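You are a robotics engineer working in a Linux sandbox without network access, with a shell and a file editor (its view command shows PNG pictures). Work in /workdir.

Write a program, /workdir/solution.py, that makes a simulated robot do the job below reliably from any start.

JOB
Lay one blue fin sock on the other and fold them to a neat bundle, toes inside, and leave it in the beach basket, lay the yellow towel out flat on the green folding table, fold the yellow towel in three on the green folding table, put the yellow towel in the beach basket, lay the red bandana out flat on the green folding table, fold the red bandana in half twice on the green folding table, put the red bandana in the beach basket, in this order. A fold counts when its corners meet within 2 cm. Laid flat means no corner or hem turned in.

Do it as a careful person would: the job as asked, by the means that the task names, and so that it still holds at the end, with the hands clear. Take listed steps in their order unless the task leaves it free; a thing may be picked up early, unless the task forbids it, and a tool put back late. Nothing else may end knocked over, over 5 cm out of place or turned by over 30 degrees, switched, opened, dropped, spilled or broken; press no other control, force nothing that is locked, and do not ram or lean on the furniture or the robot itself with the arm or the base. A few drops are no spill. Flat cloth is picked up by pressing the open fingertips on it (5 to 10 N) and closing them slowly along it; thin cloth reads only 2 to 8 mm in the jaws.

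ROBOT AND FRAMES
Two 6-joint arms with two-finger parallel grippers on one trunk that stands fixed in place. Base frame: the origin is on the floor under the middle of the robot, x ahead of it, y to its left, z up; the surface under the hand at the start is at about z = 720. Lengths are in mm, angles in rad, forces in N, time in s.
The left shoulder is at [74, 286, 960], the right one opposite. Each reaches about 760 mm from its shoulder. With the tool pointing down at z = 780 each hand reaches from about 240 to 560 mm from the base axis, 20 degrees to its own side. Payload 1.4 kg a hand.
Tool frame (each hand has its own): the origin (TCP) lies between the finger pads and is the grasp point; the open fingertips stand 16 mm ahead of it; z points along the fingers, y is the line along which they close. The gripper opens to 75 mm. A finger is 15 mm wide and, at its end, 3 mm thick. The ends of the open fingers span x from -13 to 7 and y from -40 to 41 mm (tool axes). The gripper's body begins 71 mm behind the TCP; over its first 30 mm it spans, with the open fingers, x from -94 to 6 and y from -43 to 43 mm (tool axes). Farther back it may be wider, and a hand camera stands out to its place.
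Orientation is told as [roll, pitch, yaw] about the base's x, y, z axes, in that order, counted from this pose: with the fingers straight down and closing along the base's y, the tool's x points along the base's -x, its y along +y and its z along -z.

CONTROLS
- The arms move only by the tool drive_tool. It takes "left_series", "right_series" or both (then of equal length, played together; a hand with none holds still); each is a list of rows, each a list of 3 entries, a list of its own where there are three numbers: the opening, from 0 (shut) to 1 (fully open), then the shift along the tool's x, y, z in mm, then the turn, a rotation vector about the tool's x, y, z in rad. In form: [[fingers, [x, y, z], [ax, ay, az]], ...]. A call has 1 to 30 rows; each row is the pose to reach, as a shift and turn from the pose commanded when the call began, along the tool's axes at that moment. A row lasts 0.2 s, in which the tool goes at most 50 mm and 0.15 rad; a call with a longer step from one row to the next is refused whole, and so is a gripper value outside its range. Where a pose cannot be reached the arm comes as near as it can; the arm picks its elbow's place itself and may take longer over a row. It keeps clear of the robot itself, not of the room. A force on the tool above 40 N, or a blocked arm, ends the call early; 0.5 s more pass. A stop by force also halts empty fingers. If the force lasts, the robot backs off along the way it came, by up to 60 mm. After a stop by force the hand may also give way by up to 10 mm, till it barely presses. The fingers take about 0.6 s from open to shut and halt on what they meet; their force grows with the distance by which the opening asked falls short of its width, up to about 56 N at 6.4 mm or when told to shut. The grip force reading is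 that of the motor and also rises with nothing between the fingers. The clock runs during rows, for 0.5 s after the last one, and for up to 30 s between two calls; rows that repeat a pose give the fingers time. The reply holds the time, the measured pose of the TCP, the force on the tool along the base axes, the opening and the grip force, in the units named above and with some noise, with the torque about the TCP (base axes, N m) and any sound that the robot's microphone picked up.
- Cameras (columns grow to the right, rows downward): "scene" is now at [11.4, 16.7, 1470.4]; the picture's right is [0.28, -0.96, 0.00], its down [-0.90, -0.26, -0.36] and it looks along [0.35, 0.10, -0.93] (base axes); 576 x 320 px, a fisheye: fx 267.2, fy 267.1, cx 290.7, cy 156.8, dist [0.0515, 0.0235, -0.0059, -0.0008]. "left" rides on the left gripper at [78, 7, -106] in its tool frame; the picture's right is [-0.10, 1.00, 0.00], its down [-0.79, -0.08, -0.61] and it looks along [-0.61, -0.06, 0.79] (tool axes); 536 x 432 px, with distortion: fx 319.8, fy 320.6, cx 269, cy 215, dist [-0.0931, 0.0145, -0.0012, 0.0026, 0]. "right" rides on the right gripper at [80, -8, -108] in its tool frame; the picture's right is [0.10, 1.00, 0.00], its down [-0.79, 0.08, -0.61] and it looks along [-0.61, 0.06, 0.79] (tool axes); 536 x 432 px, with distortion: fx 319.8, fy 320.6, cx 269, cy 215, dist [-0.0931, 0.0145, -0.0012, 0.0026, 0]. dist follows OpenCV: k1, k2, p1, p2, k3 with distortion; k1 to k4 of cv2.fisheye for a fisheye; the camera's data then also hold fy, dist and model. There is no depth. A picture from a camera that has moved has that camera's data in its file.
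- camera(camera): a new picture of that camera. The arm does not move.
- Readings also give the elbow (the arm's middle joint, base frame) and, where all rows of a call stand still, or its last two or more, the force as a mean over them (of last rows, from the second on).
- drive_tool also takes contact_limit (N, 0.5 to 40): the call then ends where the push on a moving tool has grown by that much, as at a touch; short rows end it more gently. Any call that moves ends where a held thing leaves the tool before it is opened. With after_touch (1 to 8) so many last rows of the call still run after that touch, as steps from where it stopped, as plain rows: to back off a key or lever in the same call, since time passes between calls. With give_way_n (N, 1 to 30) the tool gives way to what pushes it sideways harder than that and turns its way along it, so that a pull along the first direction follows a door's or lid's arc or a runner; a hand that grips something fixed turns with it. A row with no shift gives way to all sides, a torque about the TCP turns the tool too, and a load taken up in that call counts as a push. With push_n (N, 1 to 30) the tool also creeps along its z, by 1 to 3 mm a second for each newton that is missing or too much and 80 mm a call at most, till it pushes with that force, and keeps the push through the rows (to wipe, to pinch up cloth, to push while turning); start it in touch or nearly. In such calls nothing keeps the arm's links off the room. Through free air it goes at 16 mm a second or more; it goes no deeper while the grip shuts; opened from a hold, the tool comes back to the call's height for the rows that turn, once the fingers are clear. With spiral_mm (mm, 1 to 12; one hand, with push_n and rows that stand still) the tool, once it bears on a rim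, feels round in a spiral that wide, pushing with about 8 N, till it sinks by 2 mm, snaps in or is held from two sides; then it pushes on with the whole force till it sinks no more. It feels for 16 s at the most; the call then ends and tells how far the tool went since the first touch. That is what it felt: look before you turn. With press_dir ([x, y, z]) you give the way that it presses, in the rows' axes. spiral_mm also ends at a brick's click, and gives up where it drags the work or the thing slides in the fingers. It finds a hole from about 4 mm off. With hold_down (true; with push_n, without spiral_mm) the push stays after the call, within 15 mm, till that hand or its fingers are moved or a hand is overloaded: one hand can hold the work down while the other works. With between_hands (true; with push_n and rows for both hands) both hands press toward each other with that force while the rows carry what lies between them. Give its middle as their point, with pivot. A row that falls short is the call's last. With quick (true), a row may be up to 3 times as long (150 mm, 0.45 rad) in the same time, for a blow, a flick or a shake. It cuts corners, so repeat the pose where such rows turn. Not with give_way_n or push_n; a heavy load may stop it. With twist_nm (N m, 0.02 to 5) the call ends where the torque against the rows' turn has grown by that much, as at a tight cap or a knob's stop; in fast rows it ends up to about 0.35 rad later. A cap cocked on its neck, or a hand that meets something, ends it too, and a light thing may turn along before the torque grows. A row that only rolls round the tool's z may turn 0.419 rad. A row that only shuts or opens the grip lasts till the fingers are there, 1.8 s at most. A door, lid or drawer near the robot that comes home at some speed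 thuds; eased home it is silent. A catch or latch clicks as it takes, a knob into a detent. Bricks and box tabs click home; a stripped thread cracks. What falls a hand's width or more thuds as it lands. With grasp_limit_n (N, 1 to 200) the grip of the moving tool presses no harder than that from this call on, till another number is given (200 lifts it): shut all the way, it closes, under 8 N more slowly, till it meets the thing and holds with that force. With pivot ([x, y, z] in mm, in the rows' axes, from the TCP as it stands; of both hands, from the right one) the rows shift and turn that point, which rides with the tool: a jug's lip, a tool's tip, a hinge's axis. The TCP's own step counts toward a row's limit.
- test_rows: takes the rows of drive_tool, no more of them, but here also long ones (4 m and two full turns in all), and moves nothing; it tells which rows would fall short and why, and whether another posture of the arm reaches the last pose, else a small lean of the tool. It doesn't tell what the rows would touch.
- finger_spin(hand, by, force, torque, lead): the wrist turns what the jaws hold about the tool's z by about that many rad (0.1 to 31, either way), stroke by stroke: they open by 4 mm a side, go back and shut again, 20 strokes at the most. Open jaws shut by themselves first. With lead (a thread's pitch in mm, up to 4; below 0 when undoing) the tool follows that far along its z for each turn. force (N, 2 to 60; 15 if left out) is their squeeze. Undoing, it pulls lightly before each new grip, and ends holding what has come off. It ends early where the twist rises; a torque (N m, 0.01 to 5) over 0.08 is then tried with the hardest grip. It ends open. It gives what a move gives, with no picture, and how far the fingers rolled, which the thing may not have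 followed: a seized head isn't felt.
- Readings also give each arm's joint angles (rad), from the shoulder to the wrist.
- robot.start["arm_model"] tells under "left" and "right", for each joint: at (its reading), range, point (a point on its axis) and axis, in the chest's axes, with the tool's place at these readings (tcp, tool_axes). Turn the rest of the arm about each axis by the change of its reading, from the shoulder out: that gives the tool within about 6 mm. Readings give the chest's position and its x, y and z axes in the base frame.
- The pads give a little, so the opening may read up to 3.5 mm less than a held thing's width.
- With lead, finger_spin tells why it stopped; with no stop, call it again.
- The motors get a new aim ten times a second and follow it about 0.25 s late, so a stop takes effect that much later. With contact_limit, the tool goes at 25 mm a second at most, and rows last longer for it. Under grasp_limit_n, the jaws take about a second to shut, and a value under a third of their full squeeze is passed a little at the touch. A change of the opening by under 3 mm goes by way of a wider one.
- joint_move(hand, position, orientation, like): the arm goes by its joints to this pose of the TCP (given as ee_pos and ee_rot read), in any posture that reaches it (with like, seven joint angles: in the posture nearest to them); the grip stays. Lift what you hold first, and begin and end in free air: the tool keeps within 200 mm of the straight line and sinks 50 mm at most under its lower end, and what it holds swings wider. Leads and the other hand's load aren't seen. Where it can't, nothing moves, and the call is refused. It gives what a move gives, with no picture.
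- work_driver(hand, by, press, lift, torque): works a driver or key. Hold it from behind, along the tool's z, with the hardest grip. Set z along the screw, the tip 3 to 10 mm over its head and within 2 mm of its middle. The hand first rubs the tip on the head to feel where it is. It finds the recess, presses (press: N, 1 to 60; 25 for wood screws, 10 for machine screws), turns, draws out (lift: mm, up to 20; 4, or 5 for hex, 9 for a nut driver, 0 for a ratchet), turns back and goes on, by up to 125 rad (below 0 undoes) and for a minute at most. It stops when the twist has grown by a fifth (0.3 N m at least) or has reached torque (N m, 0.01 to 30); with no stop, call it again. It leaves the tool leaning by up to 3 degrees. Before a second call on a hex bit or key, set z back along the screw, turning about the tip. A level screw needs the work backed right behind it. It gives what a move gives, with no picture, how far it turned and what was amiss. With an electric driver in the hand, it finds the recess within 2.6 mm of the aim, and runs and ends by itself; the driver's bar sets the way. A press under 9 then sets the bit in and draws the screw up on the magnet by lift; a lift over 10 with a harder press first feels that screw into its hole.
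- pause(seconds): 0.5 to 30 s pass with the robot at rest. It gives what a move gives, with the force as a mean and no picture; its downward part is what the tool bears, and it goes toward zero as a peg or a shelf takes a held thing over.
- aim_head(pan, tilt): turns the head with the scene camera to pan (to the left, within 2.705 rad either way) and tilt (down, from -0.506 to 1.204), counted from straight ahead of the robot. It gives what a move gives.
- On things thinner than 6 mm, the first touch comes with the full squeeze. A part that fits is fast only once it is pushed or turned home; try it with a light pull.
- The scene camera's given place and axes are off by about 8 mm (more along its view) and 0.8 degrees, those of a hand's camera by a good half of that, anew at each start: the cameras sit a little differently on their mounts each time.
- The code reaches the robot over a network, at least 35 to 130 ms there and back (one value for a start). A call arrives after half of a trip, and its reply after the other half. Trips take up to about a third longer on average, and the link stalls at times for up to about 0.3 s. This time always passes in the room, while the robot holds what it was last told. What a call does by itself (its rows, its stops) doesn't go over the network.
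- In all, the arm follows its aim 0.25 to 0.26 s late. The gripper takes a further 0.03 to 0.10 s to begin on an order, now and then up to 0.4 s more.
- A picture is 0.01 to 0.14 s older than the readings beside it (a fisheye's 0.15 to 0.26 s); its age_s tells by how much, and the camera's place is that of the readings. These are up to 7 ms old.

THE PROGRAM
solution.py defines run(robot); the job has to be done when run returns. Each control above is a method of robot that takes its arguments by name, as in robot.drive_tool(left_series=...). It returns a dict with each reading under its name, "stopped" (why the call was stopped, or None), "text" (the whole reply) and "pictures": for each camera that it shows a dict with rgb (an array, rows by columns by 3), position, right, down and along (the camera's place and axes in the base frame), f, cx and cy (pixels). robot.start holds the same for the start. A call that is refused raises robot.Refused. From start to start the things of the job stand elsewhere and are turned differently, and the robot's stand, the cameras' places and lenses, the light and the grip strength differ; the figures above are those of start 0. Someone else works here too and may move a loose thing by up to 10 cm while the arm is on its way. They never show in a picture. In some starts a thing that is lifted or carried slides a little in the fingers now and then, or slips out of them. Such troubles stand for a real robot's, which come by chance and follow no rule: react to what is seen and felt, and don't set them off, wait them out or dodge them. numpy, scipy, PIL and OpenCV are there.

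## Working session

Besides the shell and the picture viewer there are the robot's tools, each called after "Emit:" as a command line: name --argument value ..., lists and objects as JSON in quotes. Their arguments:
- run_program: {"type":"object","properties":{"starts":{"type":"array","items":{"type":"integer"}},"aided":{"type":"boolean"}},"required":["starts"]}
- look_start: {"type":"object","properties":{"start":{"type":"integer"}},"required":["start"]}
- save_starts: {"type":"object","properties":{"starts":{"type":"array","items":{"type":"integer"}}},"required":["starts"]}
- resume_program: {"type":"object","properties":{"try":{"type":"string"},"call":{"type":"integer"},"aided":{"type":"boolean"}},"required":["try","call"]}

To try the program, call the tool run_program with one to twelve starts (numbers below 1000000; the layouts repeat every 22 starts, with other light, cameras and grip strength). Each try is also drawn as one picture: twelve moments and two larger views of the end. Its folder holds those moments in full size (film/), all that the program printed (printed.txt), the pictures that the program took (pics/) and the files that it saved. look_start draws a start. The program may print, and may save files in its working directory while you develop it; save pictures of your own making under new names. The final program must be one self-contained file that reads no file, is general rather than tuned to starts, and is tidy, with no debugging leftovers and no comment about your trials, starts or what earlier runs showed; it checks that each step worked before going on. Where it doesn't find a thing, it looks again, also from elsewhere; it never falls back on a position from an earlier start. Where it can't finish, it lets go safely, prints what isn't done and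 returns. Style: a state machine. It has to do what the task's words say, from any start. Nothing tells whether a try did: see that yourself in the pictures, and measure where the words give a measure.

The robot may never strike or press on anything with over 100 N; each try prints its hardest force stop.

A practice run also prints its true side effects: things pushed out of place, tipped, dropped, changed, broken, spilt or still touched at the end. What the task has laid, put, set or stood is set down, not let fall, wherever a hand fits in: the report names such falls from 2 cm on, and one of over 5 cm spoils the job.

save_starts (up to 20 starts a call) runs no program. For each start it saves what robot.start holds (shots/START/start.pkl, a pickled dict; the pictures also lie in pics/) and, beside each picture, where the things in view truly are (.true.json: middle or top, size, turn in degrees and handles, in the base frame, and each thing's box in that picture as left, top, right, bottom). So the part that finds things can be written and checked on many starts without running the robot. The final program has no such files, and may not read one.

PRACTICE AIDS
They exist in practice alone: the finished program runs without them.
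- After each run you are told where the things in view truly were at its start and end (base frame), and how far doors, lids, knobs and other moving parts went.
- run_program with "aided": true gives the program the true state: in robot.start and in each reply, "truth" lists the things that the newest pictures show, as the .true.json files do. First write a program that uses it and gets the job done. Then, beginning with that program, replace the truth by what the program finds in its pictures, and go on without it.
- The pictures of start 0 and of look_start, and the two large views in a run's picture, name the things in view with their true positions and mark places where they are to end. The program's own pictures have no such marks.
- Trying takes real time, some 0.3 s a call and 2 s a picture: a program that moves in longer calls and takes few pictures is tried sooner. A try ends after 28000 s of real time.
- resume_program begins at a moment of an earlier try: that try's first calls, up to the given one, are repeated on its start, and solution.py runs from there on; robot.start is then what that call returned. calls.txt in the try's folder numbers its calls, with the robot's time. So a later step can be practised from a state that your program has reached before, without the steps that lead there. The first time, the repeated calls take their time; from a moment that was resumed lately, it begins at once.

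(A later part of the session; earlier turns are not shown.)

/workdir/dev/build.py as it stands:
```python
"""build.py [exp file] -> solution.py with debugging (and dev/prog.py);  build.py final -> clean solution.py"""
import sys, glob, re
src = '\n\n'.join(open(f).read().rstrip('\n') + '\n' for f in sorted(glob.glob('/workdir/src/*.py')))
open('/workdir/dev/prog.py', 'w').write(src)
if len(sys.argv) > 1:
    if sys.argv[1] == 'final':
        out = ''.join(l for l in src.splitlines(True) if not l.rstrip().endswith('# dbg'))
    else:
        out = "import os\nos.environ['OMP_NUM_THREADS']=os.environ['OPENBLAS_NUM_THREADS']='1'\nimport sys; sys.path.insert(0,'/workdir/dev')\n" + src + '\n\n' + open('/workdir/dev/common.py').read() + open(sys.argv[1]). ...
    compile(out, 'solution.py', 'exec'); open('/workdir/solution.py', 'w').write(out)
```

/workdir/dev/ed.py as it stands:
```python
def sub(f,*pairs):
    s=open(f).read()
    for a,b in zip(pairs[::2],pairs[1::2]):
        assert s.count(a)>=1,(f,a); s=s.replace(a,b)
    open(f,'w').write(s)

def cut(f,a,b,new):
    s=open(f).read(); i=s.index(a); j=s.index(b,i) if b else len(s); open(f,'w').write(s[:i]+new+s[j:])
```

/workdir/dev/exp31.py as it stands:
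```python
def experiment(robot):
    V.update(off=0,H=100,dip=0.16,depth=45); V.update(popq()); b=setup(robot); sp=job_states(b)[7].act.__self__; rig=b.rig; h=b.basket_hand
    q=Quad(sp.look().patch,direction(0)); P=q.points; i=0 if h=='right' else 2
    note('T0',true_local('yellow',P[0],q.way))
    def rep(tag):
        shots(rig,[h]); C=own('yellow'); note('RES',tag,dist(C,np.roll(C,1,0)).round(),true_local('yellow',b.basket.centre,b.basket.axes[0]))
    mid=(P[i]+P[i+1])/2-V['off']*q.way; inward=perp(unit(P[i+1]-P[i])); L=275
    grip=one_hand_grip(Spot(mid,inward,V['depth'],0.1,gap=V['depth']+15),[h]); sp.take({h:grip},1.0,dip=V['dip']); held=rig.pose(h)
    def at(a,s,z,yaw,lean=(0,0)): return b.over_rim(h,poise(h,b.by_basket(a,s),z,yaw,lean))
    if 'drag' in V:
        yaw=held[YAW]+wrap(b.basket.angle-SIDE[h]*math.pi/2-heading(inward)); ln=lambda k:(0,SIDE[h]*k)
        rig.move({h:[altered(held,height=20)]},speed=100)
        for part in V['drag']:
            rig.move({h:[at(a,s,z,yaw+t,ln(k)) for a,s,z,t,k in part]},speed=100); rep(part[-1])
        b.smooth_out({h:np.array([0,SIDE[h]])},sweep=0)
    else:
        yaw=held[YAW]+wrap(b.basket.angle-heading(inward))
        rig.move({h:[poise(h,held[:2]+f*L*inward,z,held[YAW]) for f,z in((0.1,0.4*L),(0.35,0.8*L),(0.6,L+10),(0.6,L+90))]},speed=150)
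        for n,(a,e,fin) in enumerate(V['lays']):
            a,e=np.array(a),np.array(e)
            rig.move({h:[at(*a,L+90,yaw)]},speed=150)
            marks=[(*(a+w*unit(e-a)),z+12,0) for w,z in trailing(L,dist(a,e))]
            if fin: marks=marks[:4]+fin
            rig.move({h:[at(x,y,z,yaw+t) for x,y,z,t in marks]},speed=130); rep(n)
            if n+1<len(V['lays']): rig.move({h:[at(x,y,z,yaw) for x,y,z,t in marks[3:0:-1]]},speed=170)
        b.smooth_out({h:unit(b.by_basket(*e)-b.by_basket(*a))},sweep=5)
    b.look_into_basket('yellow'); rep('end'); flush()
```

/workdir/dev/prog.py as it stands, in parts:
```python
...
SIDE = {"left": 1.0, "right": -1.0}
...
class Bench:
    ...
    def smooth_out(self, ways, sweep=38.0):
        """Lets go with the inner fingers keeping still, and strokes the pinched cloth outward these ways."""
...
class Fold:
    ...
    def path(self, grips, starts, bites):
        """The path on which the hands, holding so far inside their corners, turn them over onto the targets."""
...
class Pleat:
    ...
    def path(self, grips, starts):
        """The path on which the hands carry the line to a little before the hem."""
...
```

Emit:
resume_program --try "063_start7" --call 179 --aided true

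```text
start 7: the program ran to its end; ended at 339 s after 41 calls; force stops 0; side effects: none; picture: runs/077_start7/film.png
truly, at the start (base frame, mm): beach basket top [476.0, -513.0, 724.0], turned -88.0 degrees; blue fin sock middle [430.0, -24.0, 723.0], its own corners (two of the hem, then the upper outer ends) [[279.0, 84.0, 726.0], [393.0, -100.0, 722.0], [616.0, -83.0, 723.0], [606.0, -8.0, 726.0]], the middle of its top edge [409.0, -3.0, 722.0], 100% lying open; blue fin sock middle [425.0, -201.0, 723.0], its own corners (two of the hem, then the upper outer ends) [[304.0, -59.0, 726.0], [370.0, -265.0, 722.0], [591.0, -303.0, 723.0], [599.0, -228.0, 726.0]], the middle of its top edge [409.0, -175.0, 722.0], 100% lying open; yellow towel middle [428.0, 295.0, 743.0], its own corners [[371.0, 310.0, 723.0], [415.0, 423.0, 725.0], [483.0, 387.0, 731.0], [349.0, 160.0, 756.0]], 24% lying open; green folding table top [550.0, -90.0, 720.0], turned -90.0 degrees; red bandana middle [726.0, 331.0, 750.0], its own corners [[748.0, 333.0, 721.0], [645.0, 210.0, 721.0], [787.0, 319.0, 723.0], [783.0, 450.0, 721.0]], 15% lying open
truly, at the end (base frame, mm): beach basket top [476.0, -514.0, 724.0], turned -88.0 degrees; blue fin sock middle [618.0, -585.0, 765.0], its own corners (two of the hem, then the upper outer ends) [[660.0, -606.0, 725.0], [544.0, -586.0, 740.0], [641.0, -612.0, 736.0], [617.0, -606.0, 767.0]], the middle of its top edge [601.0, -564.0, 792.0], 34% lying open; blue fin sock middle [608.0, -592.0, 741.0], its own corners (two of the hem, then the upper outer ends) [[635.0, -596.0, 725.0], [555.0, -597.0, 725.0], [632.0, -643.0, 726.0], [642.0, -577.0, 729.0]], the middle of its top edge [616.0, -564.0, 750.0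], 29% lying open; yellow towel middle [395.0, -508.0, 736.0], its own corners [[317.0, -647.0, 736.0], [299.0, -377.0, 768.0], [481.0, -378.0, 765.0], [478.0, -652.0, 740.0]], 33% lying open; green folding table top [550.0, -90.0, 720.0], turned -90.0 degrees; red bandana middle [726.0, 331.0, 750.0], its own corners [[748.0, 333.0, 721.0], [645.0, 210.0, 721.0], [787.0, 319.0, 723.0], [783.0, 450.0, 721.0]], 15% lying open; beach basket middle [476.0, -514.0, 740.0], turned -88.0 degrees
```

Emit:
resume_program --try "063_start7" --call 179 --aided true

```text
start 7: the program ran to its end; ended at 374 s after 51 calls; force stops 0; side effects: none; picture: runs/078_start7/film.png
truly, at the start (base frame, mm): beach basket top [476.0, -513.0, 724.0], turned -88.0 degrees; blue fin sock middle [430.0, -24.0, 723.0], its own corners (two of the hem, then the upper outer ends) [[279.0, 84.0, 726.0], [393.0, -100.0, 722.0], [616.0, -83.0, 723.0], [606.0, -8.0, 726.0]], the middle of its top edge [409.0, -3.0, 722.0], 100% lying open; blue fin sock middle [425.0, -201.0, 723.0], its own corners (two of the hem, then the upper outer ends) [[304.0, -59.0, 726.0], [370.0, -265.0, 722.0], [591.0, -303.0, 723.0], [599.0, -228.0, 726.0]], the middle of its top edge [409.0, -175.0, 722.0], 100% lying open; yellow towel middle [428.0, 295.0, 743.0], its own corners [[371.0, 310.0, 723.0], [415.0, 423.0, 725.0], [483.0, 387.0, 731.0], [349.0, 160.0, 756.0]], 24% lying open; green folding table top [550.0, -90.0, 720.0], turned -90.0 degrees; red bandana middle [726.0, 331.0, 750.0], its own corners [[748.0, 333.0, 721.0], [645.0, 210.0, 721.0], [787.0, 319.0, 723.0], [783.0, 450.0, 721.0]], 15% lying open
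truly, at the end (base frame, mm): beach basket top [476.0, -513.0, 724.0], turned -88.0 degrees; blue fin sock middle [615.0, -586.0, 763.0], its own corners (two of the hem, then the upper outer ends) [[659.0, -605.0, 725.0], [546.0, -596.0, 732.0], [641.0, -612.0, 736.0], [616.0, -606.0, 766.0]], the middle of its top edge [589.0, -558.0, 781.0], 35% lying open; blue fin sock middle [607.0, -591.0, 740.0], its own corners (two of the hem, then the upper outer ends) [[635.0, -595.0, 725.0], [555.0, -597.0, 725.0], [632.0, -642.0, 726.0], [642.0, -576.0, 730.0]], the middle of its top edge [616.0, -564.0, 750.0], 29% lying open; yellow towel middle [443.0, -478.0, 735.0], its own corners [[297.0, -407.0, 729.0], [591.0, -390.0, 727.0], [572.0, -556.0, 785.0], [296.0, -560.0, 740.0]], 37% lying open; green folding table top [550.0, -90.0, 720.0], turned -90.0 degrees; red bandana middle [726.0, 331.0, 750.0], its own corners [[748.0, 333.0, 721.0], [645.0, 210.0, 721.0], [787.0, 319.0, 723.0], [783.0, 450.0, 721.0]], 15% lying open; beach basket middle [476.0, -513.0, 740.0], turned -88.0 degrees
```

```bash
cd /workdir; for r in 077 078; do W=200 dev/ev $r 7 "RES|T0|PINCH|Trace|real|basket"; done; ls runs/077_start7
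```

```text
[15] T0 T [[3 9 9] [-12 299 3] [166 302 6] [166 7 24]] top 26
[22] PINCH towel 0 0.04 [[298 -115] 0.0 0.0 11.3 10.6 #3:73]
[26] RES -80 -205 95 0 0.4 [133 275 179 271] T [[-151 176 97] [-190 431 3] [-11 441 6] [-19 190 107]] top 122
[29] RES -80 40 85 0 0.4 [138 274 179 272] T [[-157 -53 84] [-172 208 3] [6 210 17] [-20 -48 100]] top 115
[32] RES -80 100 22 0 0.3 [136 275 181 261] T [[-155 -120 19] [-169 152 48] [12 145 44] [-20 -114 41]] top 62
[40] basket 6.15 6.87 [0 6] 0
[41] RES end [161 272 182 275] T [[-161 -121 16] [-170 149 48] [12 142 45] [0 -131 20]] top 61
[41] real 136.36
[15] T0 T [[3 10 9] [-12 299 3] [166 303 6] [166 7 24]] top 26
[22] PINCH towel 0 0.04 [[300 -114] 0.0 0.0 12.5 11.5 #3:77]
[27] RES 0 [135 290 166 283] T [[-190 36 10] [86 127 7] [140 -27 38] [-136 -88 23]] top 56
[32] RES 1 [122 216 199 146] T [[92 133 40] [-123 127 15] [-34 -51 7] [88 12 57]] top 59
[37] RES 2 [129 295 183 278] T [[-177 46 8] [100 147 7] [123 -27 61] [-147 -79 17]] top 61
[42] RES 3 [138 293 172 273] T [[-165 118 8] [128 124 7] [110 -35 72] [-158 -18 26]] top 72
[50] basket 5.33 6.71 [0 6] 0
[51] RES end [153 294 177 280] T [[-173 119 9] [122 127 7] [97 -38 65] [-179 -34 20]] top 65
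[51] real 223.23
calls.txt
dbg
film
film.png
full.txt
log.txt
meta
pics
printed.txt
row041.png
solution.py
variant.txt
```

```bash
cd /workdir && python3 -c "
import cv2,numpy as np
cv2.imwrite('tmp/a.png',np.vstack([cv2.imread('runs/077_start7/row041.png'),cv2.imread('runs/078_start7/row051.png')]))"
```

```text
(no output)
```

View /workdir/tmp/a.png

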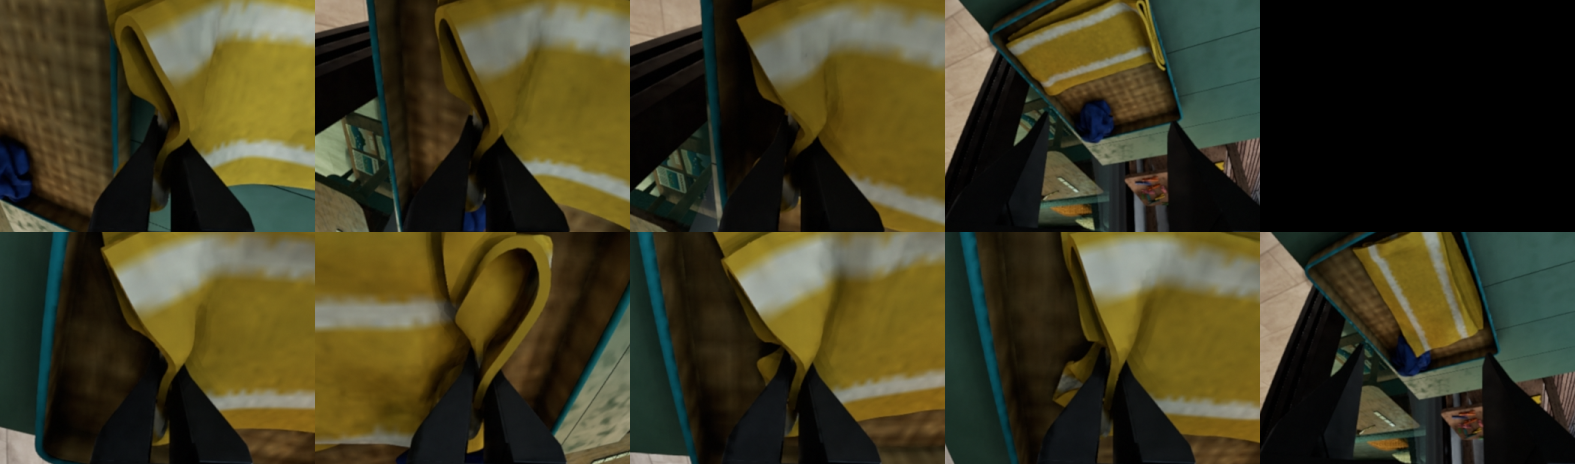

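```bash
cd /workdir && python3 - <<'E'
import sys; sys.path.insert(0,'dev')
from ed import *
sub('dev/exp31.py',"b.smooth_out({h:np.array([0,SIDE[h]])},sweep=0)","b.smooth_out({h:np.array(V['out'])},sweep=0)")
E
cat > dev/queue.txt <<'E'
out=(0,0.8),drag=[[(-80,-260,20,0,0),(-80,-205,90,0,0.4),(-80,-120,90,0,0.4),(-80,90,80,0,0.4),(-80,135,60,0,0.5)],[(-80,124,45,0,0.6),(-80,120,30,0,0.6)]]
out=(-1,0),drag=[[(-70,-320,20,0.5,0),(20,-260,20,0.7,0),(55,-205,90,0.6,0.4)],[(80,-120,90,0.4,0.4),(80,0,90,0.15,0.3),(20,70,85,-0.3,0.2)],[(-60,70,70,-0.8,0),(-125,35,45,-1.2,0),(-130,30,22,-1.25,0)]]
E
python3 dev/build.py dev/exp31.py
```

```text
(no output)
```

Emit:
resume_program --try "063_start7" --call 179 --aided true

```text
start 7: the program ran to its end; ended at 338 s after 39 calls; force stops 0; side effects: none; picture: runs/079_start7/film.png
truly, at the start (base frame, mm): beach basket top [476.0, -513.0, 724.0], turned -88.0 degrees; blue fin sock middle [430.0, -24.0, 723.0], its own corners (two of the hem, then the upper outer ends) [[279.0, 84.0, 726.0], [393.0, -100.0, 722.0], [616.0, -83.0, 723.0], [606.0, -8.0, 726.0]], the middle of its top edge [409.0, -3.0, 722.0], 100% lying open; blue fin sock middle [425.0, -201.0, 723.0], its own corners (two of the hem, then the upper outer ends) [[304.0, -59.0, 726.0], [370.0, -265.0, 722.0], [591.0, -303.0, 723.0], [599.0, -228.0, 726.0]], the middle of its top edge [409.0, -175.0, 722.0], 100% lying open; yellow towel middle [428.0, 295.0, 743.0], its own corners [[371.0, 310.0, 723.0], [415.0, 423.0, 725.0], [483.0, 387.0, 731.0], [349.0, 160.0, 756.0]], 24% lying open; green folding table top [550.0, -90.0, 720.0], turned -90.0 degrees; red bandana middle [726.0, 331.0, 750.0], its own corners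 [[748.0, 333.0, 721.0], [645.0, 210.0, 721.0], [787.0, 319.0, 723.0], [783.0, 450.0, 721.0]], 15% lying open
truly, at the end (base frame, mm): beach basket top [476.0, -513.0, 724.0], turned -88.0 degrees; blue fin sock middle [618.0, -584.0, 765.0], its own corners (two of the hem, then the upper outer ends) [[660.0, -605.0, 725.0], [544.0, -585.0, 740.0], [641.0, -611.0, 736.0], [617.0, -605.0, 767.0]], the middle of its top edge [601.0, -563.0, 792.0], 34% lying open; blue fin sock middle [608.0, -591.0, 741.0], its own corners (two of the hem, then the upper outer ends) [[635.0, -595.0, 725.0], [555.0, -596.0, 725.0], [632.0, -642.0, 726.0], [642.0, -576.0, 729.0]], the middle of its top edge [616.0, -564.0, 750.0], 29% lying open; yellow towel middle [396.0, -535.0, 736.0], its own corners [[310.0, -652.0, 760.0], [303.0, -394.0, 727.0], [482.0, -397.0, 729.0], [472.0, -580.0, 747.0]], 33% lying open; green folding table top [550.0, -90.0, 720.0], turned -90.0 degrees; red bandana middle [726.0, 331.0, 750.0], its own corners [[748.0, 333.0, 721.0], [645.0, 210.0, 721.0], [787.0, 319.0, 723.0], [783.0, 450.0, 721.0]], 15% lying open; beach basket middle [476.0, -513.0, 740.0], turned -88.0 degrees
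```

Emit:
resume_program --try "063_start7" --call 179 --aided true

```text
start 7: the program ran to its end; ended at 341 s after 41 calls; force stops 0; side effects: none; picture: runs/080_start7/film.png
truly, at the start (base frame, mm): beach basket top [476.0, -513.0, 724.0], turned -88.0 degrees; blue fin sock middle [430.0, -24.0, 723.0], its own corners (two of the hem, then the upper outer ends) [[279.0, 84.0, 726.0], [393.0, -100.0, 722.0], [616.0, -83.0, 723.0], [606.0, -8.0, 726.0]], the middle of its top edge [409.0, -3.0, 722.0], 100% lying open; blue fin sock middle [425.0, -201.0, 723.0], its own corners (two of the hem, then the upper outer ends) [[304.0, -59.0, 726.0], [370.0, -265.0, 722.0], [591.0, -303.0, 723.0], [599.0, -228.0, 726.0]], the middle of its top edge [409.0, -175.0, 722.0], 100% lying open; yellow towel middle [428.0, 295.0, 743.0], its own corners [[371.0, 310.0, 723.0], [415.0, 423.0, 725.0], [483.0, 387.0, 731.0], [349.0, 160.0, 756.0]], 24% lying open; green folding table top [550.0, -90.0, 720.0], turned -90.0 degrees; red bandana middle [726.0, 331.0, 750.0], its own corners [[748.0, 333.0, 721.0], [645.0, 210.0, 721.0], [787.0, 319.0, 723.0], [783.0, 450.0, 721.0]], 15% lying open
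truly, at the end (base frame, mm): beach basket top [476.0, -513.0, 724.0], turned -88.0 degrees; blue fin sock middle [617.0, -587.0, 765.0], its own corners (two of the hem, then the upper outer ends) [[660.0, -605.0, 725.0], [546.0, -588.0, 736.0], [641.0, -611.0, 736.0], [616.0, -606.0, 766.0]], the middle of its top edge [595.0, -570.0, 795.0], 35% lying open; blue fin sock middle [607.0, -591.0, 741.0], its own corners (two of the hem, then the upper outer ends) [[635.0, -595.0, 725.0], [555.0, -596.0, 725.0], [632.0, -642.0, 726.0], [642.0, -576.0, 730.0]], the middle of its top edge [616.0, -564.0, 750.0], 29% lying open; yellow towel middle [440.0, -503.0, 736.0], its own corners [[311.0, -559.0, 727.0], [492.0, -374.0, 766.0], [606.0, -491.0, 728.0], [349.0, -636.0, 737.0]], 32% lying open; green folding table top [550.0, -90.0, 720.0], turned -90.0 degrees; red bandana middle [726.0, 331.0, 750.0], its own corners [[748.0, 333.0, 721.0], [645.0, 210.0, 721.0], [787.0, 319.0, 723.0], [783.0, 450.0, 721.0]], 15% lying open; beach basket middle [476.0, -513.0, 740.0], turned -88.0 degrees
```

```bash
cd /workdir; for r in 079 080; do W=200 dev/ev $r 7 "RES|T0|PINCH|Trace|real|basket"; done; cat > dev/rows.py <<'E'
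import cv2,numpy as np,glob,sys
cv2.imwrite('/workdir/tmp/a.png',np.vstack([cv2.imread(f) for r in sys.argv[1:] for f in sorted(glob.glob(f'/workdir/runs/{r}_*/row*.png'))]))
E
python3 dev/rows.py 079 080
```

```text
[15] T0 T [[3 10 9] [-11 299 3] [167 302 6] [166 7 24]] top 26
[22] PINCH towel 0 0.04 [[300 -114] 0.0 0.0 12.4 11.6 #3:75]
[27] RES -80 135 60 0 0.5 [148 283 179 267] T [[-157 -147 53] [-166 132 7] [12 124 9] [-13 -132 79]] top 85
[30] RES -80 120 30 0 0.6 [141 268 179 256] T [[-158 -131 53] [-166 132 7] [12 123 9] [-18 -125 63]] top 68
[38] basket 5.61 6.80 [0 6] 0
[39] RES end [178 260 179 184] T [[-168 -126 40] [-166 132 7] [12 123 9] [-3 -59 27]] top 62
[39] real 81.53
[15] T0 T [[3 10 9] [-12 299 3] [166 303 6] [166 7 24]] top 26
[22] PINCH towel 0 0.04 [[301 -112] 0.0 0.0 13.0 11.5 #3:76]
[26] RES 55 -205 90 0.6 0.4 [151 283 178 250] T [[17 136 87] [-153 347 3] [-1 441 7] [120 245 104]] top 124
[29] RES 20 70 85 -0.3 0.2 [142 249 176 266] T [[-57 -89 60] [-20 157 57] [153 144 23] [73 -93 115]] top 121
[32] RES -130 30 22 -1.25 0 [73 258 168 287] T [[-159 -33 7] [22 146 47] [135 28 8] [-124 -92 31]] top 57
[40] basket 5.67 7.05 [0 6] 0
[41] RES end [86 262 168 295] T [[-164 -33 7] [23 146 46] [133 25 8] [-128 -111 17]] top 47
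[41] real 114.86
```

View /workdir/tmp/a.png

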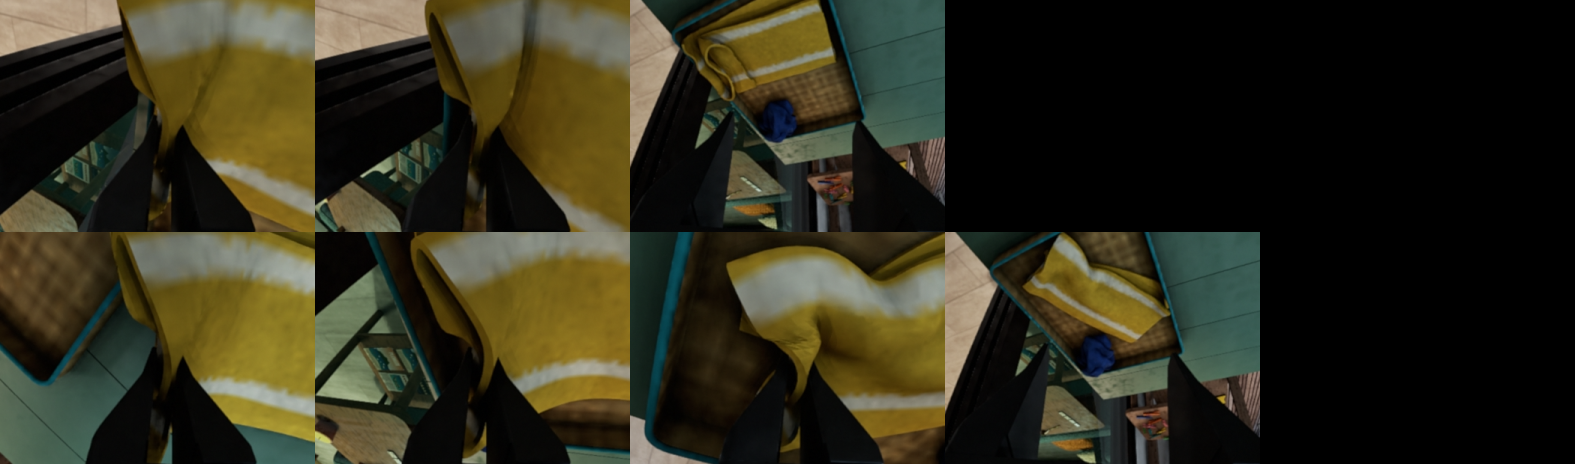

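```bash
cd /workdir && wc -l src/*.py && cat src/k_fold.py
```

```text
   251 src/a_geometry.py
   251 src/b_vision.py
   243 src/c_rig.py
    98 src/d_calib.py
   239 src/e_plan.py
   392 src/f_bench.py
   155 src/g_cloth.py
    65 src/h_socks.py
   514 src/i_spread.py
   139 src/j_socks.py
   293 src/k_fold.py
    62 src/l_job.py
  2702 total
# ---------------------------------------------------------------- folding towel and bandana

# The way of a hand through a fold: share of the stroke, of the arc's height, of the hand's turn and of its extra tilt.
FLIP = ((0.04, 0.17, 0.0, 0.3), (0.14, 0.57, 0.05, 0.8), (0.3, 1.0, 0.3, 1.0), (0.45, 1.0, 0.55, 1.0),
        (0.6, 1.0, 0.8, 1.0), (0.8, 0.62, 1.0, 0.7), (0.93, 0.2, 1.0, 0.3), (1.0, 0.0, 1.0, 0.0))
FLIP_TILT = 0.5
# The way of a hand that draws a folded cloth up to the basket and into it:
# ahead of its middle, aside from it, height, and turn.
DRAW_UP = ((130, -400, 25, 0.0), (90, -290, 25, 0.0), (82, -225, 100, 0.0))
DRAW_IN = ((82, -140, 100, 0.0), (72, -50, 85, 0.17), (37, 20, 70, 0.44), (-33, 60, 48, 0.7), (-85, 72, 36, 0.75))


class Fold:
    """A fold in half: a cloth's two back corners are turned over onto the two front ones."""

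    def __init__(self, quad, level):
        self.level, self.targets, self.front = level, {}, quad.corners[1:3]
        for held, other in (quad.corners[:2], quad.corners[:1:-1]):
            along, back = sorted(other.sides, key=lambda side: abs(side @ quad.way))
            self.targets[held] = other.point, along, -back

    def path(self, grips, starts, bites):
        """The path on which the hands, holding so far inside their corners, turn them over onto the targets."""
        steps = [{} for _ in FLIP]
        for hand, grip in grips.items():
            start, (point, along, way) = starts[hand], self.targets[grip.spot]
            across, back = sorted(grip.spot.sides, key=lambda side: side @ way)
            end = point + (bites[hand] @ across) * along - (bites[hand] @ back - 4) * way
            turn = wrap(heading(way) + heading(back) - heading(grip.spot.inward) - heading(grip.spot.closing(start)))
            arc = min(103.0, 0.45 * dist(end, start[:2]))
            for wishes, (gone, up, swung, nod) in zip(steps, FLIP):
                yaw = start[YAW] + swung * turn
                wishes[hand] = (start[:2] + gone * (end - start[:2]) + 8 * math.sin(math.pi * swung) * along,
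                                max(self.level + 7 + up * arc, (1 - 2 * gone) * (start[Z] - TABLE_Z)), yaw,
                                (start[TILT] + 0.4 * nod) * direction(yaw))
        return clear_path(steps, starts), steps

    def plan(self):
        """The least strained grips, each hand leaning toward the other, and their strain; no grips if none will do."""
        pairs, best = [], (math.inf, None)
        for spots in itertools.permutations(self.targets):
            pairs += itertools.product(*([Grip(hand, spot, pose, cost - 0.5 * abs(pose[TILT]) + abs(pose[TILT] - FLIP_TILT))
                                          for cost, pose in spot.options(hand, (FLIP_TILT,))
                                          if direction(pose[YAW]) @ self.targets[spot][1] > 0]
                                         for hand, spot in zip(HANDS, spots)))
        for pair in sorted(pairs, key=lambda pair: pair[0].cost + pair[1].cost)[:5]:
            grips = dict(zip(HANDS, pair))
            try:
                path, steps = self.path(grips, {hand: grip.pose for hand, grip in grips.items()},
                                        {hand: grip.spot.depth * grip.spot.inward for hand, grip in grips.items()})
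            except Setback:
                continue
            strain = max(max(abs(pose[YAW] - wishes[hand][2]), 0.6 * dist(lean_of(pose), wishes[hand][3]))
                         for hand in HANDS for pose, wishes in zip(path[hand], steps))
            if strain < best[0] - 0.1 and balls_gap(pair[0].balls, pair[1].balls).min() > ARMS_APART:
                best = strain, grips
        return best

    def make(self, handler, grips):
        rig = handler.rig
        bites = handler.take(grips, 1.0, self.level > handler.fabric.thickness)
        rig.move(self.path(grips, {hand: rig.pose(hand) for hand in HANDS}, bites)[0], 130, 0.8)
        note("arrived", [(rig.arms[h].width, (rig.arms[h].tip() - rig.pose(h)[:3]).round(), rig.pose(h)[3:6]) for h in HANDS], level=2)  # dbg
        handler.check_held(HANDS)
        shots(rig)  # dbg
        handler.bench.smooth_out({hand: unit(self.targets[grip.spot][2] - self.targets[grip.spot][1]) for hand, grip in grips.items()})
        shots(rig); note("FOLDED", true_local("red", self.front[0].point, self.targets[grips["left"].spot][2]))  # dbg
        for corner in self.front:
            handler.flatten(corner, 2 * self.level)
            shots(rig, [min(HANDS, key=lambda h: dist(rig.pose(h)[:2], corner.point))])  # dbg


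class Pleat:
    """A fold in three: the cloth is lifted a third of the way from its back hem, and that line is laid on the front hem."""

    RIDGE = 8.0

    def __init__(self, quad, level):
        self.level, self.way, self.targets = 3 * level, quad.way, {}
        for back, front in (quad.corners[:2], quad.corners[:1:-1]):
            across = min(back.sides, key=lambda side: abs(side @ quad.way))
            self.targets[Flank(back.point + 0.34 * (front.point - back.point), quad.way, across)] = front

    def landing(self, spot, corner):
        return corner.point + (spot.INSET - 5) * spot.across - self.RIDGE * self.way

    def path(self, grips, starts):
        """The path on which the hands carry the line to a little before the hem."""
        steps = [{} for _ in FLIP]
        for hand, grip in grips.items():
            start, end = starts[hand], self.landing(grip.spot, self.targets[grip.spot]) - 15 * self.way
            for wishes, (gone, up, swung, _) in zip(steps, FLIP):
                yaw = start[YAW] + swung * wrap(heading(grip.spot.across) - start[YAW])
                wishes[hand] = (start[:2] + gone * (end - start[:2]), self.level + 8 + 98 * up, yaw, FLIP_TILT * direction(yaw))
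        return clear_path(steps, starts)

    def plan(self):
        """The least strained grips and their strain; no grips if none will do."""
        grips, strain = {}, 0.0
        for hand, (spot, corner) in zip(HANDS, sorted(self.targets.items(), key=lambda target: -target[0].point[1])):
            yaw = heading(spot.across)
            poses = [pose for _, pose in spot.options(hand, (FLIP_TILT,)) if abs(wrap(pose[YAW] - yaw)) < 1]
            end = poise(hand, self.landing(spot, corner), self.level, yaw, FLIP_TILT * spot.across)
            if not poses or end is None:
                return math.inf, None
            grips[hand] = Grip(hand, spot, poses[0], 0.0)
            strain = max(strain, abs(wrap(poses[0][YAW] - yaw)), 2 * dist(lean_of(end), FLIP_TILT * spot.across))
        return strain, grips

    def make(self, handler, grips):
        rig = handler.rig
        handler.take(grips, 1.0)
        rig.move(self.path(grips, {hand: rig.pose(hand) for hand in HANDS}), 130, 0.8)
        ends = {}
        for hand, grip in grips.items():
            pose, corner = rig.pose(hand), handler.closer(hand, self.targets[grip.spot])
            place = self.landing(grip.spot, corner) + pose[:2] - rig.arms[hand].tip()[:2]
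            ends[hand] = place, self.level, pose[YAW], lean_of(pose)
        handler.both([ends], speed=80)
        handler.check_held(HANDS)
        shots(rig)  # dbg
        handler.bench.smooth_out({hand: self.way for hand in HANDS}, sweep=15)


class Folder(SheetHandler):
    """Folds the towel or the bandana and puts it away."""

    def __init__(self, bench, fabric, manner, bed, fullness):
        """The manner is Fold or Pleat.

        In the basket, the cloth comes to lie on a bed so high, and shows at least this share of its folded size.
        """
        super().__init__(bench, fabric)
        self.manner, self.bed, self.fullness = manner, bed, fullness
        self.just_tried, self.carried_off, self.set_down = False, False, False

    def carry(self, quad):
        """Takes the folded cloth into the basket, or makes it ready for that."""
        raise NotImplementedError

    def size_before(self, index):
        """The cloth's size along and across the way of this fold, before it is made."""
        return (self.fabric.creases[index - 1].size if index else self.fabric.sides)[::-1]

    def fold(self, index):
        """Slides the cloth to where the hands can make this fold, makes it, or finds it made."""
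        crease, sheet, bench = self.fabric.creases[index], self.look(), self.bench
        patch, way = sheet.patch, turned(self.way, -SIDE[bench.basket_hand] * crease.turn)
        quads = [Quad(patch, hint, self.fabric.bite + 10 * (crease.layers - 1)) for hint in (way, perp(way))]
        quad = quads[0]; note("QUAD", index, patch.centre.round(), heading(quad.way), quad.sides.round(), quad.nicks().round(), quad.dent(), true_local(self.fabric.colour, quad.points[1], quad.way))  # dbg
        if quads[0].matches(crease.size):
            self.way, self.slides, self.just_tried = quads[0].way, 0, False
            return DONE
        quad = next((quad for quad in quads if abs(quad.excess(self.size_before(index))).max() < 28), None)
        turn = quad and wrap(crease.toward - heading(quad.way))
        if quad is None or index == 0 and abs(turn) < 0.3 and max(np.subtract(sheet.flaws(), (WARP_LEEWAY, self.leeway))) > 2:
            self.remember([], diagonal=False)
            self.just_tried = False
            return UNDONE
        fold = self.manner(quad, crease.layers * self.fabric.thickness + crease.layers - 1)
        goal = np.array([min(crease.x, 465) if abs(turn) > 0.6 else crease.x, bench.midway(quad.sides[1] / 2 + 33)])
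        strain, grips = fold.plan() if abs(turn) < 0.3 and not self.just_tried else (math.inf, None)
        self.just_tried = strain < (1.0 if abs(turn) < 0.1 and dist(goal, patch.centre) < 25 else 0.6)
        if self.just_tried:
            note("fold", index, strain)  # dbg
            fold.make(self, grips)
            self.way = turned(quad.way, SIDE[bench.basket_hand] * crease.turn)
        else:
            self.slide(patch, goal + 10 * unit(goal - patch.centre), turn)
        return AGAIN

    def fetch_back(self, patch):
        """Takes the cloth out of the basket and lays it on the table."""
        bench = self.bench
        inner = patch.chart.grid[patch.chart.depth(patch.mask) > 25]
        grip = one_hand_grip(Bulk(inner[np.argmax(bench.basket.inside(inner))], (1, 0), math.pi, gap=50.0), [bench.basket_hand])
        if grip is None:
            raise Setback(f"the {self.fabric.name} lies out of reach")
        self.shift_heap(grip, np.array([520.0, bench.middle]), np.array([380.0, bench.middle]), self.bed + 8)

    def stow(self):
        """Lays the folded cloth in the basket, or finds it lying there; takes it out again if it fell in or came undone."""
        bench, size = self.bench, self.fabric.creases[-1].size
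        patches = bench.look_into_basket(self.fabric.colour) if self.carried_off else []
        share = (bench.basket.inside(patches[0].cells()) > -15).mean() if patches else 0.0
        if patches: show("in" + self.fabric.name, patches[0].chart, [bench.basket.corners(), patches[0].outline], [], self.fabric.colour); note("IN", share, patches[0].area / math.prod(size), Quad(patches[0], direction(0)).sides.round(), true_local(self.fabric.colour, bench.basket.centre, bench.basket.axes[0]))  # dbg
        if self.set_down and share > 0.85 and self.fullness < patches[0].area / math.prod(size) < 1.5:
            return DONE
        if share > 0.5:
            self.fullness -= 0.04
            self.fetch_back(patches[0])
        self.carried_off = self.set_down = False
        quad = Quad(self.look().patch, self.way)
        if abs(quad.excess(size)).max() > 35:
            self.remember([], diagonal=False)
            return UNDONE
        self.carry(quad)
        return AGAIN


class TowelHandler(Folder):
    """The towel is stiff enough to hang from one end and stay folded, if all its layers are held."""

    ALL_LAYERS = 5.7

    def __init__(self, bench):
        super().__init__(bench, TOWEL, Pleat, 4.0, 0.95)
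        self.regrips = 0

    def berth(self):
        """Where its loose end is to touch down in the basket, beside the socks, and where the hand is to let go."""
        return [self.bench.by_basket(ahead, -math.copysign(35, self.bench.nook()[1])) for ahead in (135, -145)]

    def carry(self, quad):
        bench, rig, hand = self.bench, self.rig, self.bench.basket_hand
        grips = []
        for first, second in quad.points.reshape(2, 2, 2):
            spot = Spot((first + second) / 2, perp(second - first), 45.0 + 5 * self.regrips, 0.1, gap=60.0 + 5 * self.regrips)
            turn = wrap(bench.basket.angle - heading(spot.inward))
            grips += [Grip(hand, spot, pose, cost + SIDE[hand] * spot.inward[1]
                           + 5 * max(0.0, abs(pose[YAW] + turn - outward(hand, bench.basket.centre)) - 1.5), turn)
                      for cost, pose in spot.options(hand)]
        grip = self.handiest(grips)
        self.take({hand: grip}, 1.0, dip=0.16 + 0.04 * self.regrips)
        held, drop = rig.pose(hand), self.fabric.sides[0] - 20
        lift = [poise(hand, held[:2] + share * drop * grip.spot.inward, height, held[YAW])
                for share, height in ((0.1, 0.4 * drop), (0.35, 0.8 * drop), (0.6, drop + 10), (0.6, drop + 90))]
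        rig.move({hand: lift[:1]}, speed=150)
        note("  layers", rig.arms[hand].width)  # dbg
        if rig.arms[hand].width < self.ALL_LAYERS and self.regrips < 3:
            self.regrips += 1
            rig.move({hand: held}, speed=110)
            bench.smooth_out({hand: -grip.spot.inward}, sweep=20)
            return
        self.carried_off, self.regrips = True, 0
        rig.move({hand: lift[1:] + [poise(hand, self.berth()[0], drop + 90, held[YAW] + grip.turn)]}, speed=150)
        self.check_held([hand])
        bench.track_basket()
        start, end = self.berth()
        path = [bench.over_rim(hand, poise(hand, start + along * unit(end - start), height + self.bed + 8, held[YAW] + grip.turn))
                for along, height in trailing(drop, dist(start, end))]
        note("stow", grip.spot.inward, rig.arms[hand].width, held[YAW] + grip.turn, [p[:6].round(1) for p in (path[0], path[-1])], (own("yellow") - rig.arms[hand].tip()).round())  # dbg
        rig.move({hand: path}, speed=130)
        self.check_held([hand])
        bench.smooth_out({hand: unit(end - start)}, sweep=5)
        self.set_down = True


class BandanaHandler(Folder):
    """The bandana would fall open if it hung, so it is drawn over the rim by the corner where its creases meet."""

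    def __init__(self, bench):
        super().__init__(bench, BANDANA, Fold, 24.0, 0.72)

    def carry(self, quad):
        bench, patch = self.bench, quad.patch
        corner = Quad(patch, self.way, 45.0).corners[0 if bench.basket_hand == "left" else 3]
        bearing, entry = heading(corner.point - patch.centre), bench.by_basket(*DRAW_IN[0][:2])
        goal = np.array([np.clip(entry[0], 440, 520), bench.middle])
        turn = wrap(heading(entry - goal) - bearing)
        askew = abs(wrap(heading(entry - patch.centre) - bearing)) > 0.2 or patch.centre[0] < goal[0] - 80
        if askew and not self.slides and self.plan_slide(patch, self.course(patch, goal, 0.6 * OVERTURN * turn))[1]:
            self.slides += 1
            self.slide(patch, goal, turn)
        else:
            self.draw_in(corner, bearing)

    def draw_in(self, corner, bearing):
        """Pinches the corner that points toward this bearing, and draws the cloth over the rim."""
        bench, rig, hand = self.bench, self.rig, self.bench.basket_hand
        square = SIDE[hand] * math.pi / 2 + bench.basket.angle - bearing
        end_bearing = outward(hand, bench.by_basket(*DRAW_IN[-1][:2])) - square - SIDE[hand] * DRAW_IN[-1][3]
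        grips = [Grip(hand, corner, pose, cost + max(0.0, abs(pose[YAW] - end_bearing) - 1.5)) for cost, pose in corner.options(hand)]
        self.take({hand: self.handiest(grips)}, 0.5, dip=0.04)
        held = rig.pose(hand)
        self.carried_off = True

        def poses(marks):
            return [bench.over_rim(hand, poise(hand, bench.by_basket(ahead, aside), height, held[YAW] + square + SIDE[hand] * turn))
                    for ahead, aside, height, turn in marks]

        start = (held[:2] - bench.basket.centre) @ bench.basket.axes[1] * SIDE[hand]
        approach, entry = ([mark for mark in marks if mark[1] > start + 25] for marks in (DRAW_UP, DRAW_IN))
        rig.move({hand: [altered(held, height=25 if approach else 70)] + poses(approach)}, speed=100)
        self.check_held([hand])
        bench.track_basket()
        path = poses(entry)
        note("stow", square, [p[[0, 1, 2, 3]].round(1) for p in path[-2:]], dist(lean_of(path[-1]), 0))  # dbg
        rig.move({hand: path}, speed=100)
        self.check_held([hand])
        across = perp(direction(path[-1][YAW]))
        bench.smooth_out({hand: across * np.sign(across @ (path[-1][:2] - bench.basket.centre))}, sweep=10)
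        self.set_down = True
```

```bash
cd /workdir && cat src/l_job.py dev/exp31.py dev/exp22.py dev/exp28.py
```

```text
# ---------------------------------------------------------------- the job

class State:
    """A step of the job: what looks and acts, how often it may, and which step to go back to if its start is spoilt."""

    def __init__(self, name, act, turns, back=None):
        self.name, self.act, self.turns, self.back = name, act, turns, back or name


def sheet_states(sheet, folds):
    name = sheet.fabric.name
    lay_out = f"lay the {name} out flat"
    return [State(lay_out, sheet.lay_out, 40),
            *(State(f"fold the {name} {how}", functools.partial(sheet.fold, i), 20, lay_out) for i, how in enumerate(folds)),
            State(f"put the {name} in the basket", sheet.stow, 10, lay_out)]


def job_states(bench):
    socks, towel, bandana = SockHandler(bench), TowelHandler(bench), BandanaHandler(bench)
    return [State("find the table and the basket", bench.set_up, 3),
            State("lay one sock on the other", socks.stack, 10),
            State("fold the toes in", lambda: socks.fold(0), 6),
            State("fold the cuffs over", lambda: socks.fold(1), 6),
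            State("put the socks in the basket", socks.stow, 4),
            State("check the socks in the basket", socks.check_stowed, 4, "put the socks in the basket"),
            State("make room for the towel", bandana.make_room, 6),
            *sheet_states(towel, ["in three"]),
            *sheet_states(bandana, ["in half", "in half again"])]


def attempt(action):
    """Tells what an action tells, or None after a setback."""
    try:
        return action()
    except Setback as setback:
        print(f"Setback: {setback}")
        note("SETBACK", setback)  # dbg
        return None


def work_through(bench, states):
    """Runs the state machine, and returns the states that it did not get through."""
    names, index = [state.name for state in states], 0
    while index < len(states) and states[index].turns:
        state = states[index]
        state.turns -= 1
        outcome = attempt(state.act)
        if outcome != AGAIN: note("STATE", state.name, {0: "DONE", 2: "UNDONE", None: "setback"}[outcome])  # dbg
        if outcome is None:
            attempt(bench.let_go)
        elif outcome == DONE:
            index += 1
        elif outcome == UNDONE:
            index = names.index(state.back)
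    return names[index:]


def run(robot):
    bench = Bench(Rig(robot))
    left = work_through(bench, job_states(bench))
    attempt(bench.park)
    print("Not done: " + "; ".join(left) if left else "The job is done.")
def experiment(robot):
    V.update(off=0,H=100,dip=0.16,depth=45); V.update(popq()); b=setup(robot); sp=job_states(b)[7].act.__self__; rig=b.rig; h=b.basket_hand
    q=Quad(sp.look().patch,direction(0)); P=q.points; i=0 if h=='right' else 2
    note('T0',true_local('yellow',P[0],q.way))
    def rep(tag):
        shots(rig,[h]); C=own('yellow'); note('RES',tag,dist(C,np.roll(C,1,0)).round(),true_local('yellow',b.basket.centre,b.basket.axes[0]))
    mid=(P[i]+P[i+1])/2-V['off']*q.way; inward=perp(unit(P[i+1]-P[i])); L=275
    grip=one_hand_grip(Spot(mid,inward,V['depth'],0.1,gap=V['depth']+15),[h]); sp.take({h:grip},1.0,dip=V['dip']); held=rig.pose(h)
    def at(a,s,z,yaw,lean=(0,0)): return b.over_rim(h,poise(h,b.by_basket(a,s),z,yaw,lean))
    if 'drag' in V:
        yaw=held[YAW]+wrap(b.basket.angle-SIDE[h]*math.pi/2-heading(inward)); ln=lambda k:(0,SIDE[h]*k)
        rig.move({h:[altered(held,height=20)]},speed=100)
        for part in V['drag']:
            rig.move({h:[at(a,s,z,yaw+t,ln(k)) for a,s,z,t,k in part]},speed=100); rep(part[-1])
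        b.smooth_out({h:np.array(V['out'])},sweep=0)
    else:
        yaw=held[YAW]+wrap(b.basket.angle-heading(inward))
        rig.move({h:[poise(h,held[:2]+f*L*inward,z,held[YAW]) for f,z in((0.1,0.4*L),(0.35,0.8*L),(0.6,L+10),(0.6,L+90))]},speed=150)
        for n,(a,e,fin) in enumerate(V['lays']):
            a,e=np.array(a),np.array(e)
            rig.move({h:[at(*a,L+90,yaw)]},speed=150)
            marks=[(*(a+w*unit(e-a)),z+12,0) for w,z in trailing(L,dist(a,e))]
            if fin: marks=marks[:4]+fin
            rig.move({h:[at(x,y,z,yaw+t) for x,y,z,t in marks]},speed=130); rep(n)
            if n+1<len(V['lays']): rig.move({h:[at(x,y,z,yaw) for x,y,z,t in marks[3:0:-1]]},speed=170)
        b.smooth_out({h:unit(b.by_basket(*e)-b.by_basket(*a))},sweep=5)
    b.look_into_basket('yellow'); rep('end'); flush()
PLAN=eval(open('/workdir/dev/plan.txt').read())
def experiment(robot):
    V.update(trials=[],real=2400,do='STB'); V.update(PLAN.get('all',{})); V.update(PLAN.get(START,{})); open('variant.txt','w').write(str(PLAN.get(START,'')))
    b=setup(robot); S=job_states(b); st=[]
    if 'S' in V['do']: st+=S[1:6]
    else:
        for i in range(4):
            try: P=Handler(b,SOCKS).find()
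            except Setback: break
            for p in P:
                c=p.chart.grid[p.chart.depth(p.mask)>25]; c=c[c[:,0]<590]; toss(b,c[dist(c,p.centre).argmin()],b.by_basket(*b.nook()))
            if len(P)==2: break
    if 'T' in V['do']: st+=S[6:10]
    if 'B' in V['do']:
        if 'T' not in V['do']:
            def away():
                p=Handler(b,TOWEL).find()[0]; h=OTHER[b.basket_hand]; s=SheetHandler(b,TOWEL)
                if abs(p.outline[:,1]-b.middle).min()<285: e=np.array([300,SIDE[h]*min(450,(SIDE[h]*b.table.corners()[:,1]).max()-70)]); s.shift_heap(one_hand_grip(Bulk(p.centre,(1,0),3),[h]),e+[90,0],e)
                return DONE
            st+=[State('away',away,2)]
        st+=S[10:]
    note('LEFT',work_through(b,st))
    while len(V['do'])==1:
        sp=st[-1].act.__self__; sp.set_down=False; attempt(sp.stow); S=job_states(b); st=S[6:10] if V['do']=='T' else S[10:]
        note('LEFT',work_through(b,st))
    b.park()
def experiment(robot):
    V.update(popq()); b=setup(robot); S=job_states(b); sp=S[10].act.__self__; sp.way=direction(V.get('way',0))
    work_through(b,S[V['k']:]); shots(b.rig,[b.basket_hand]); flush()
```

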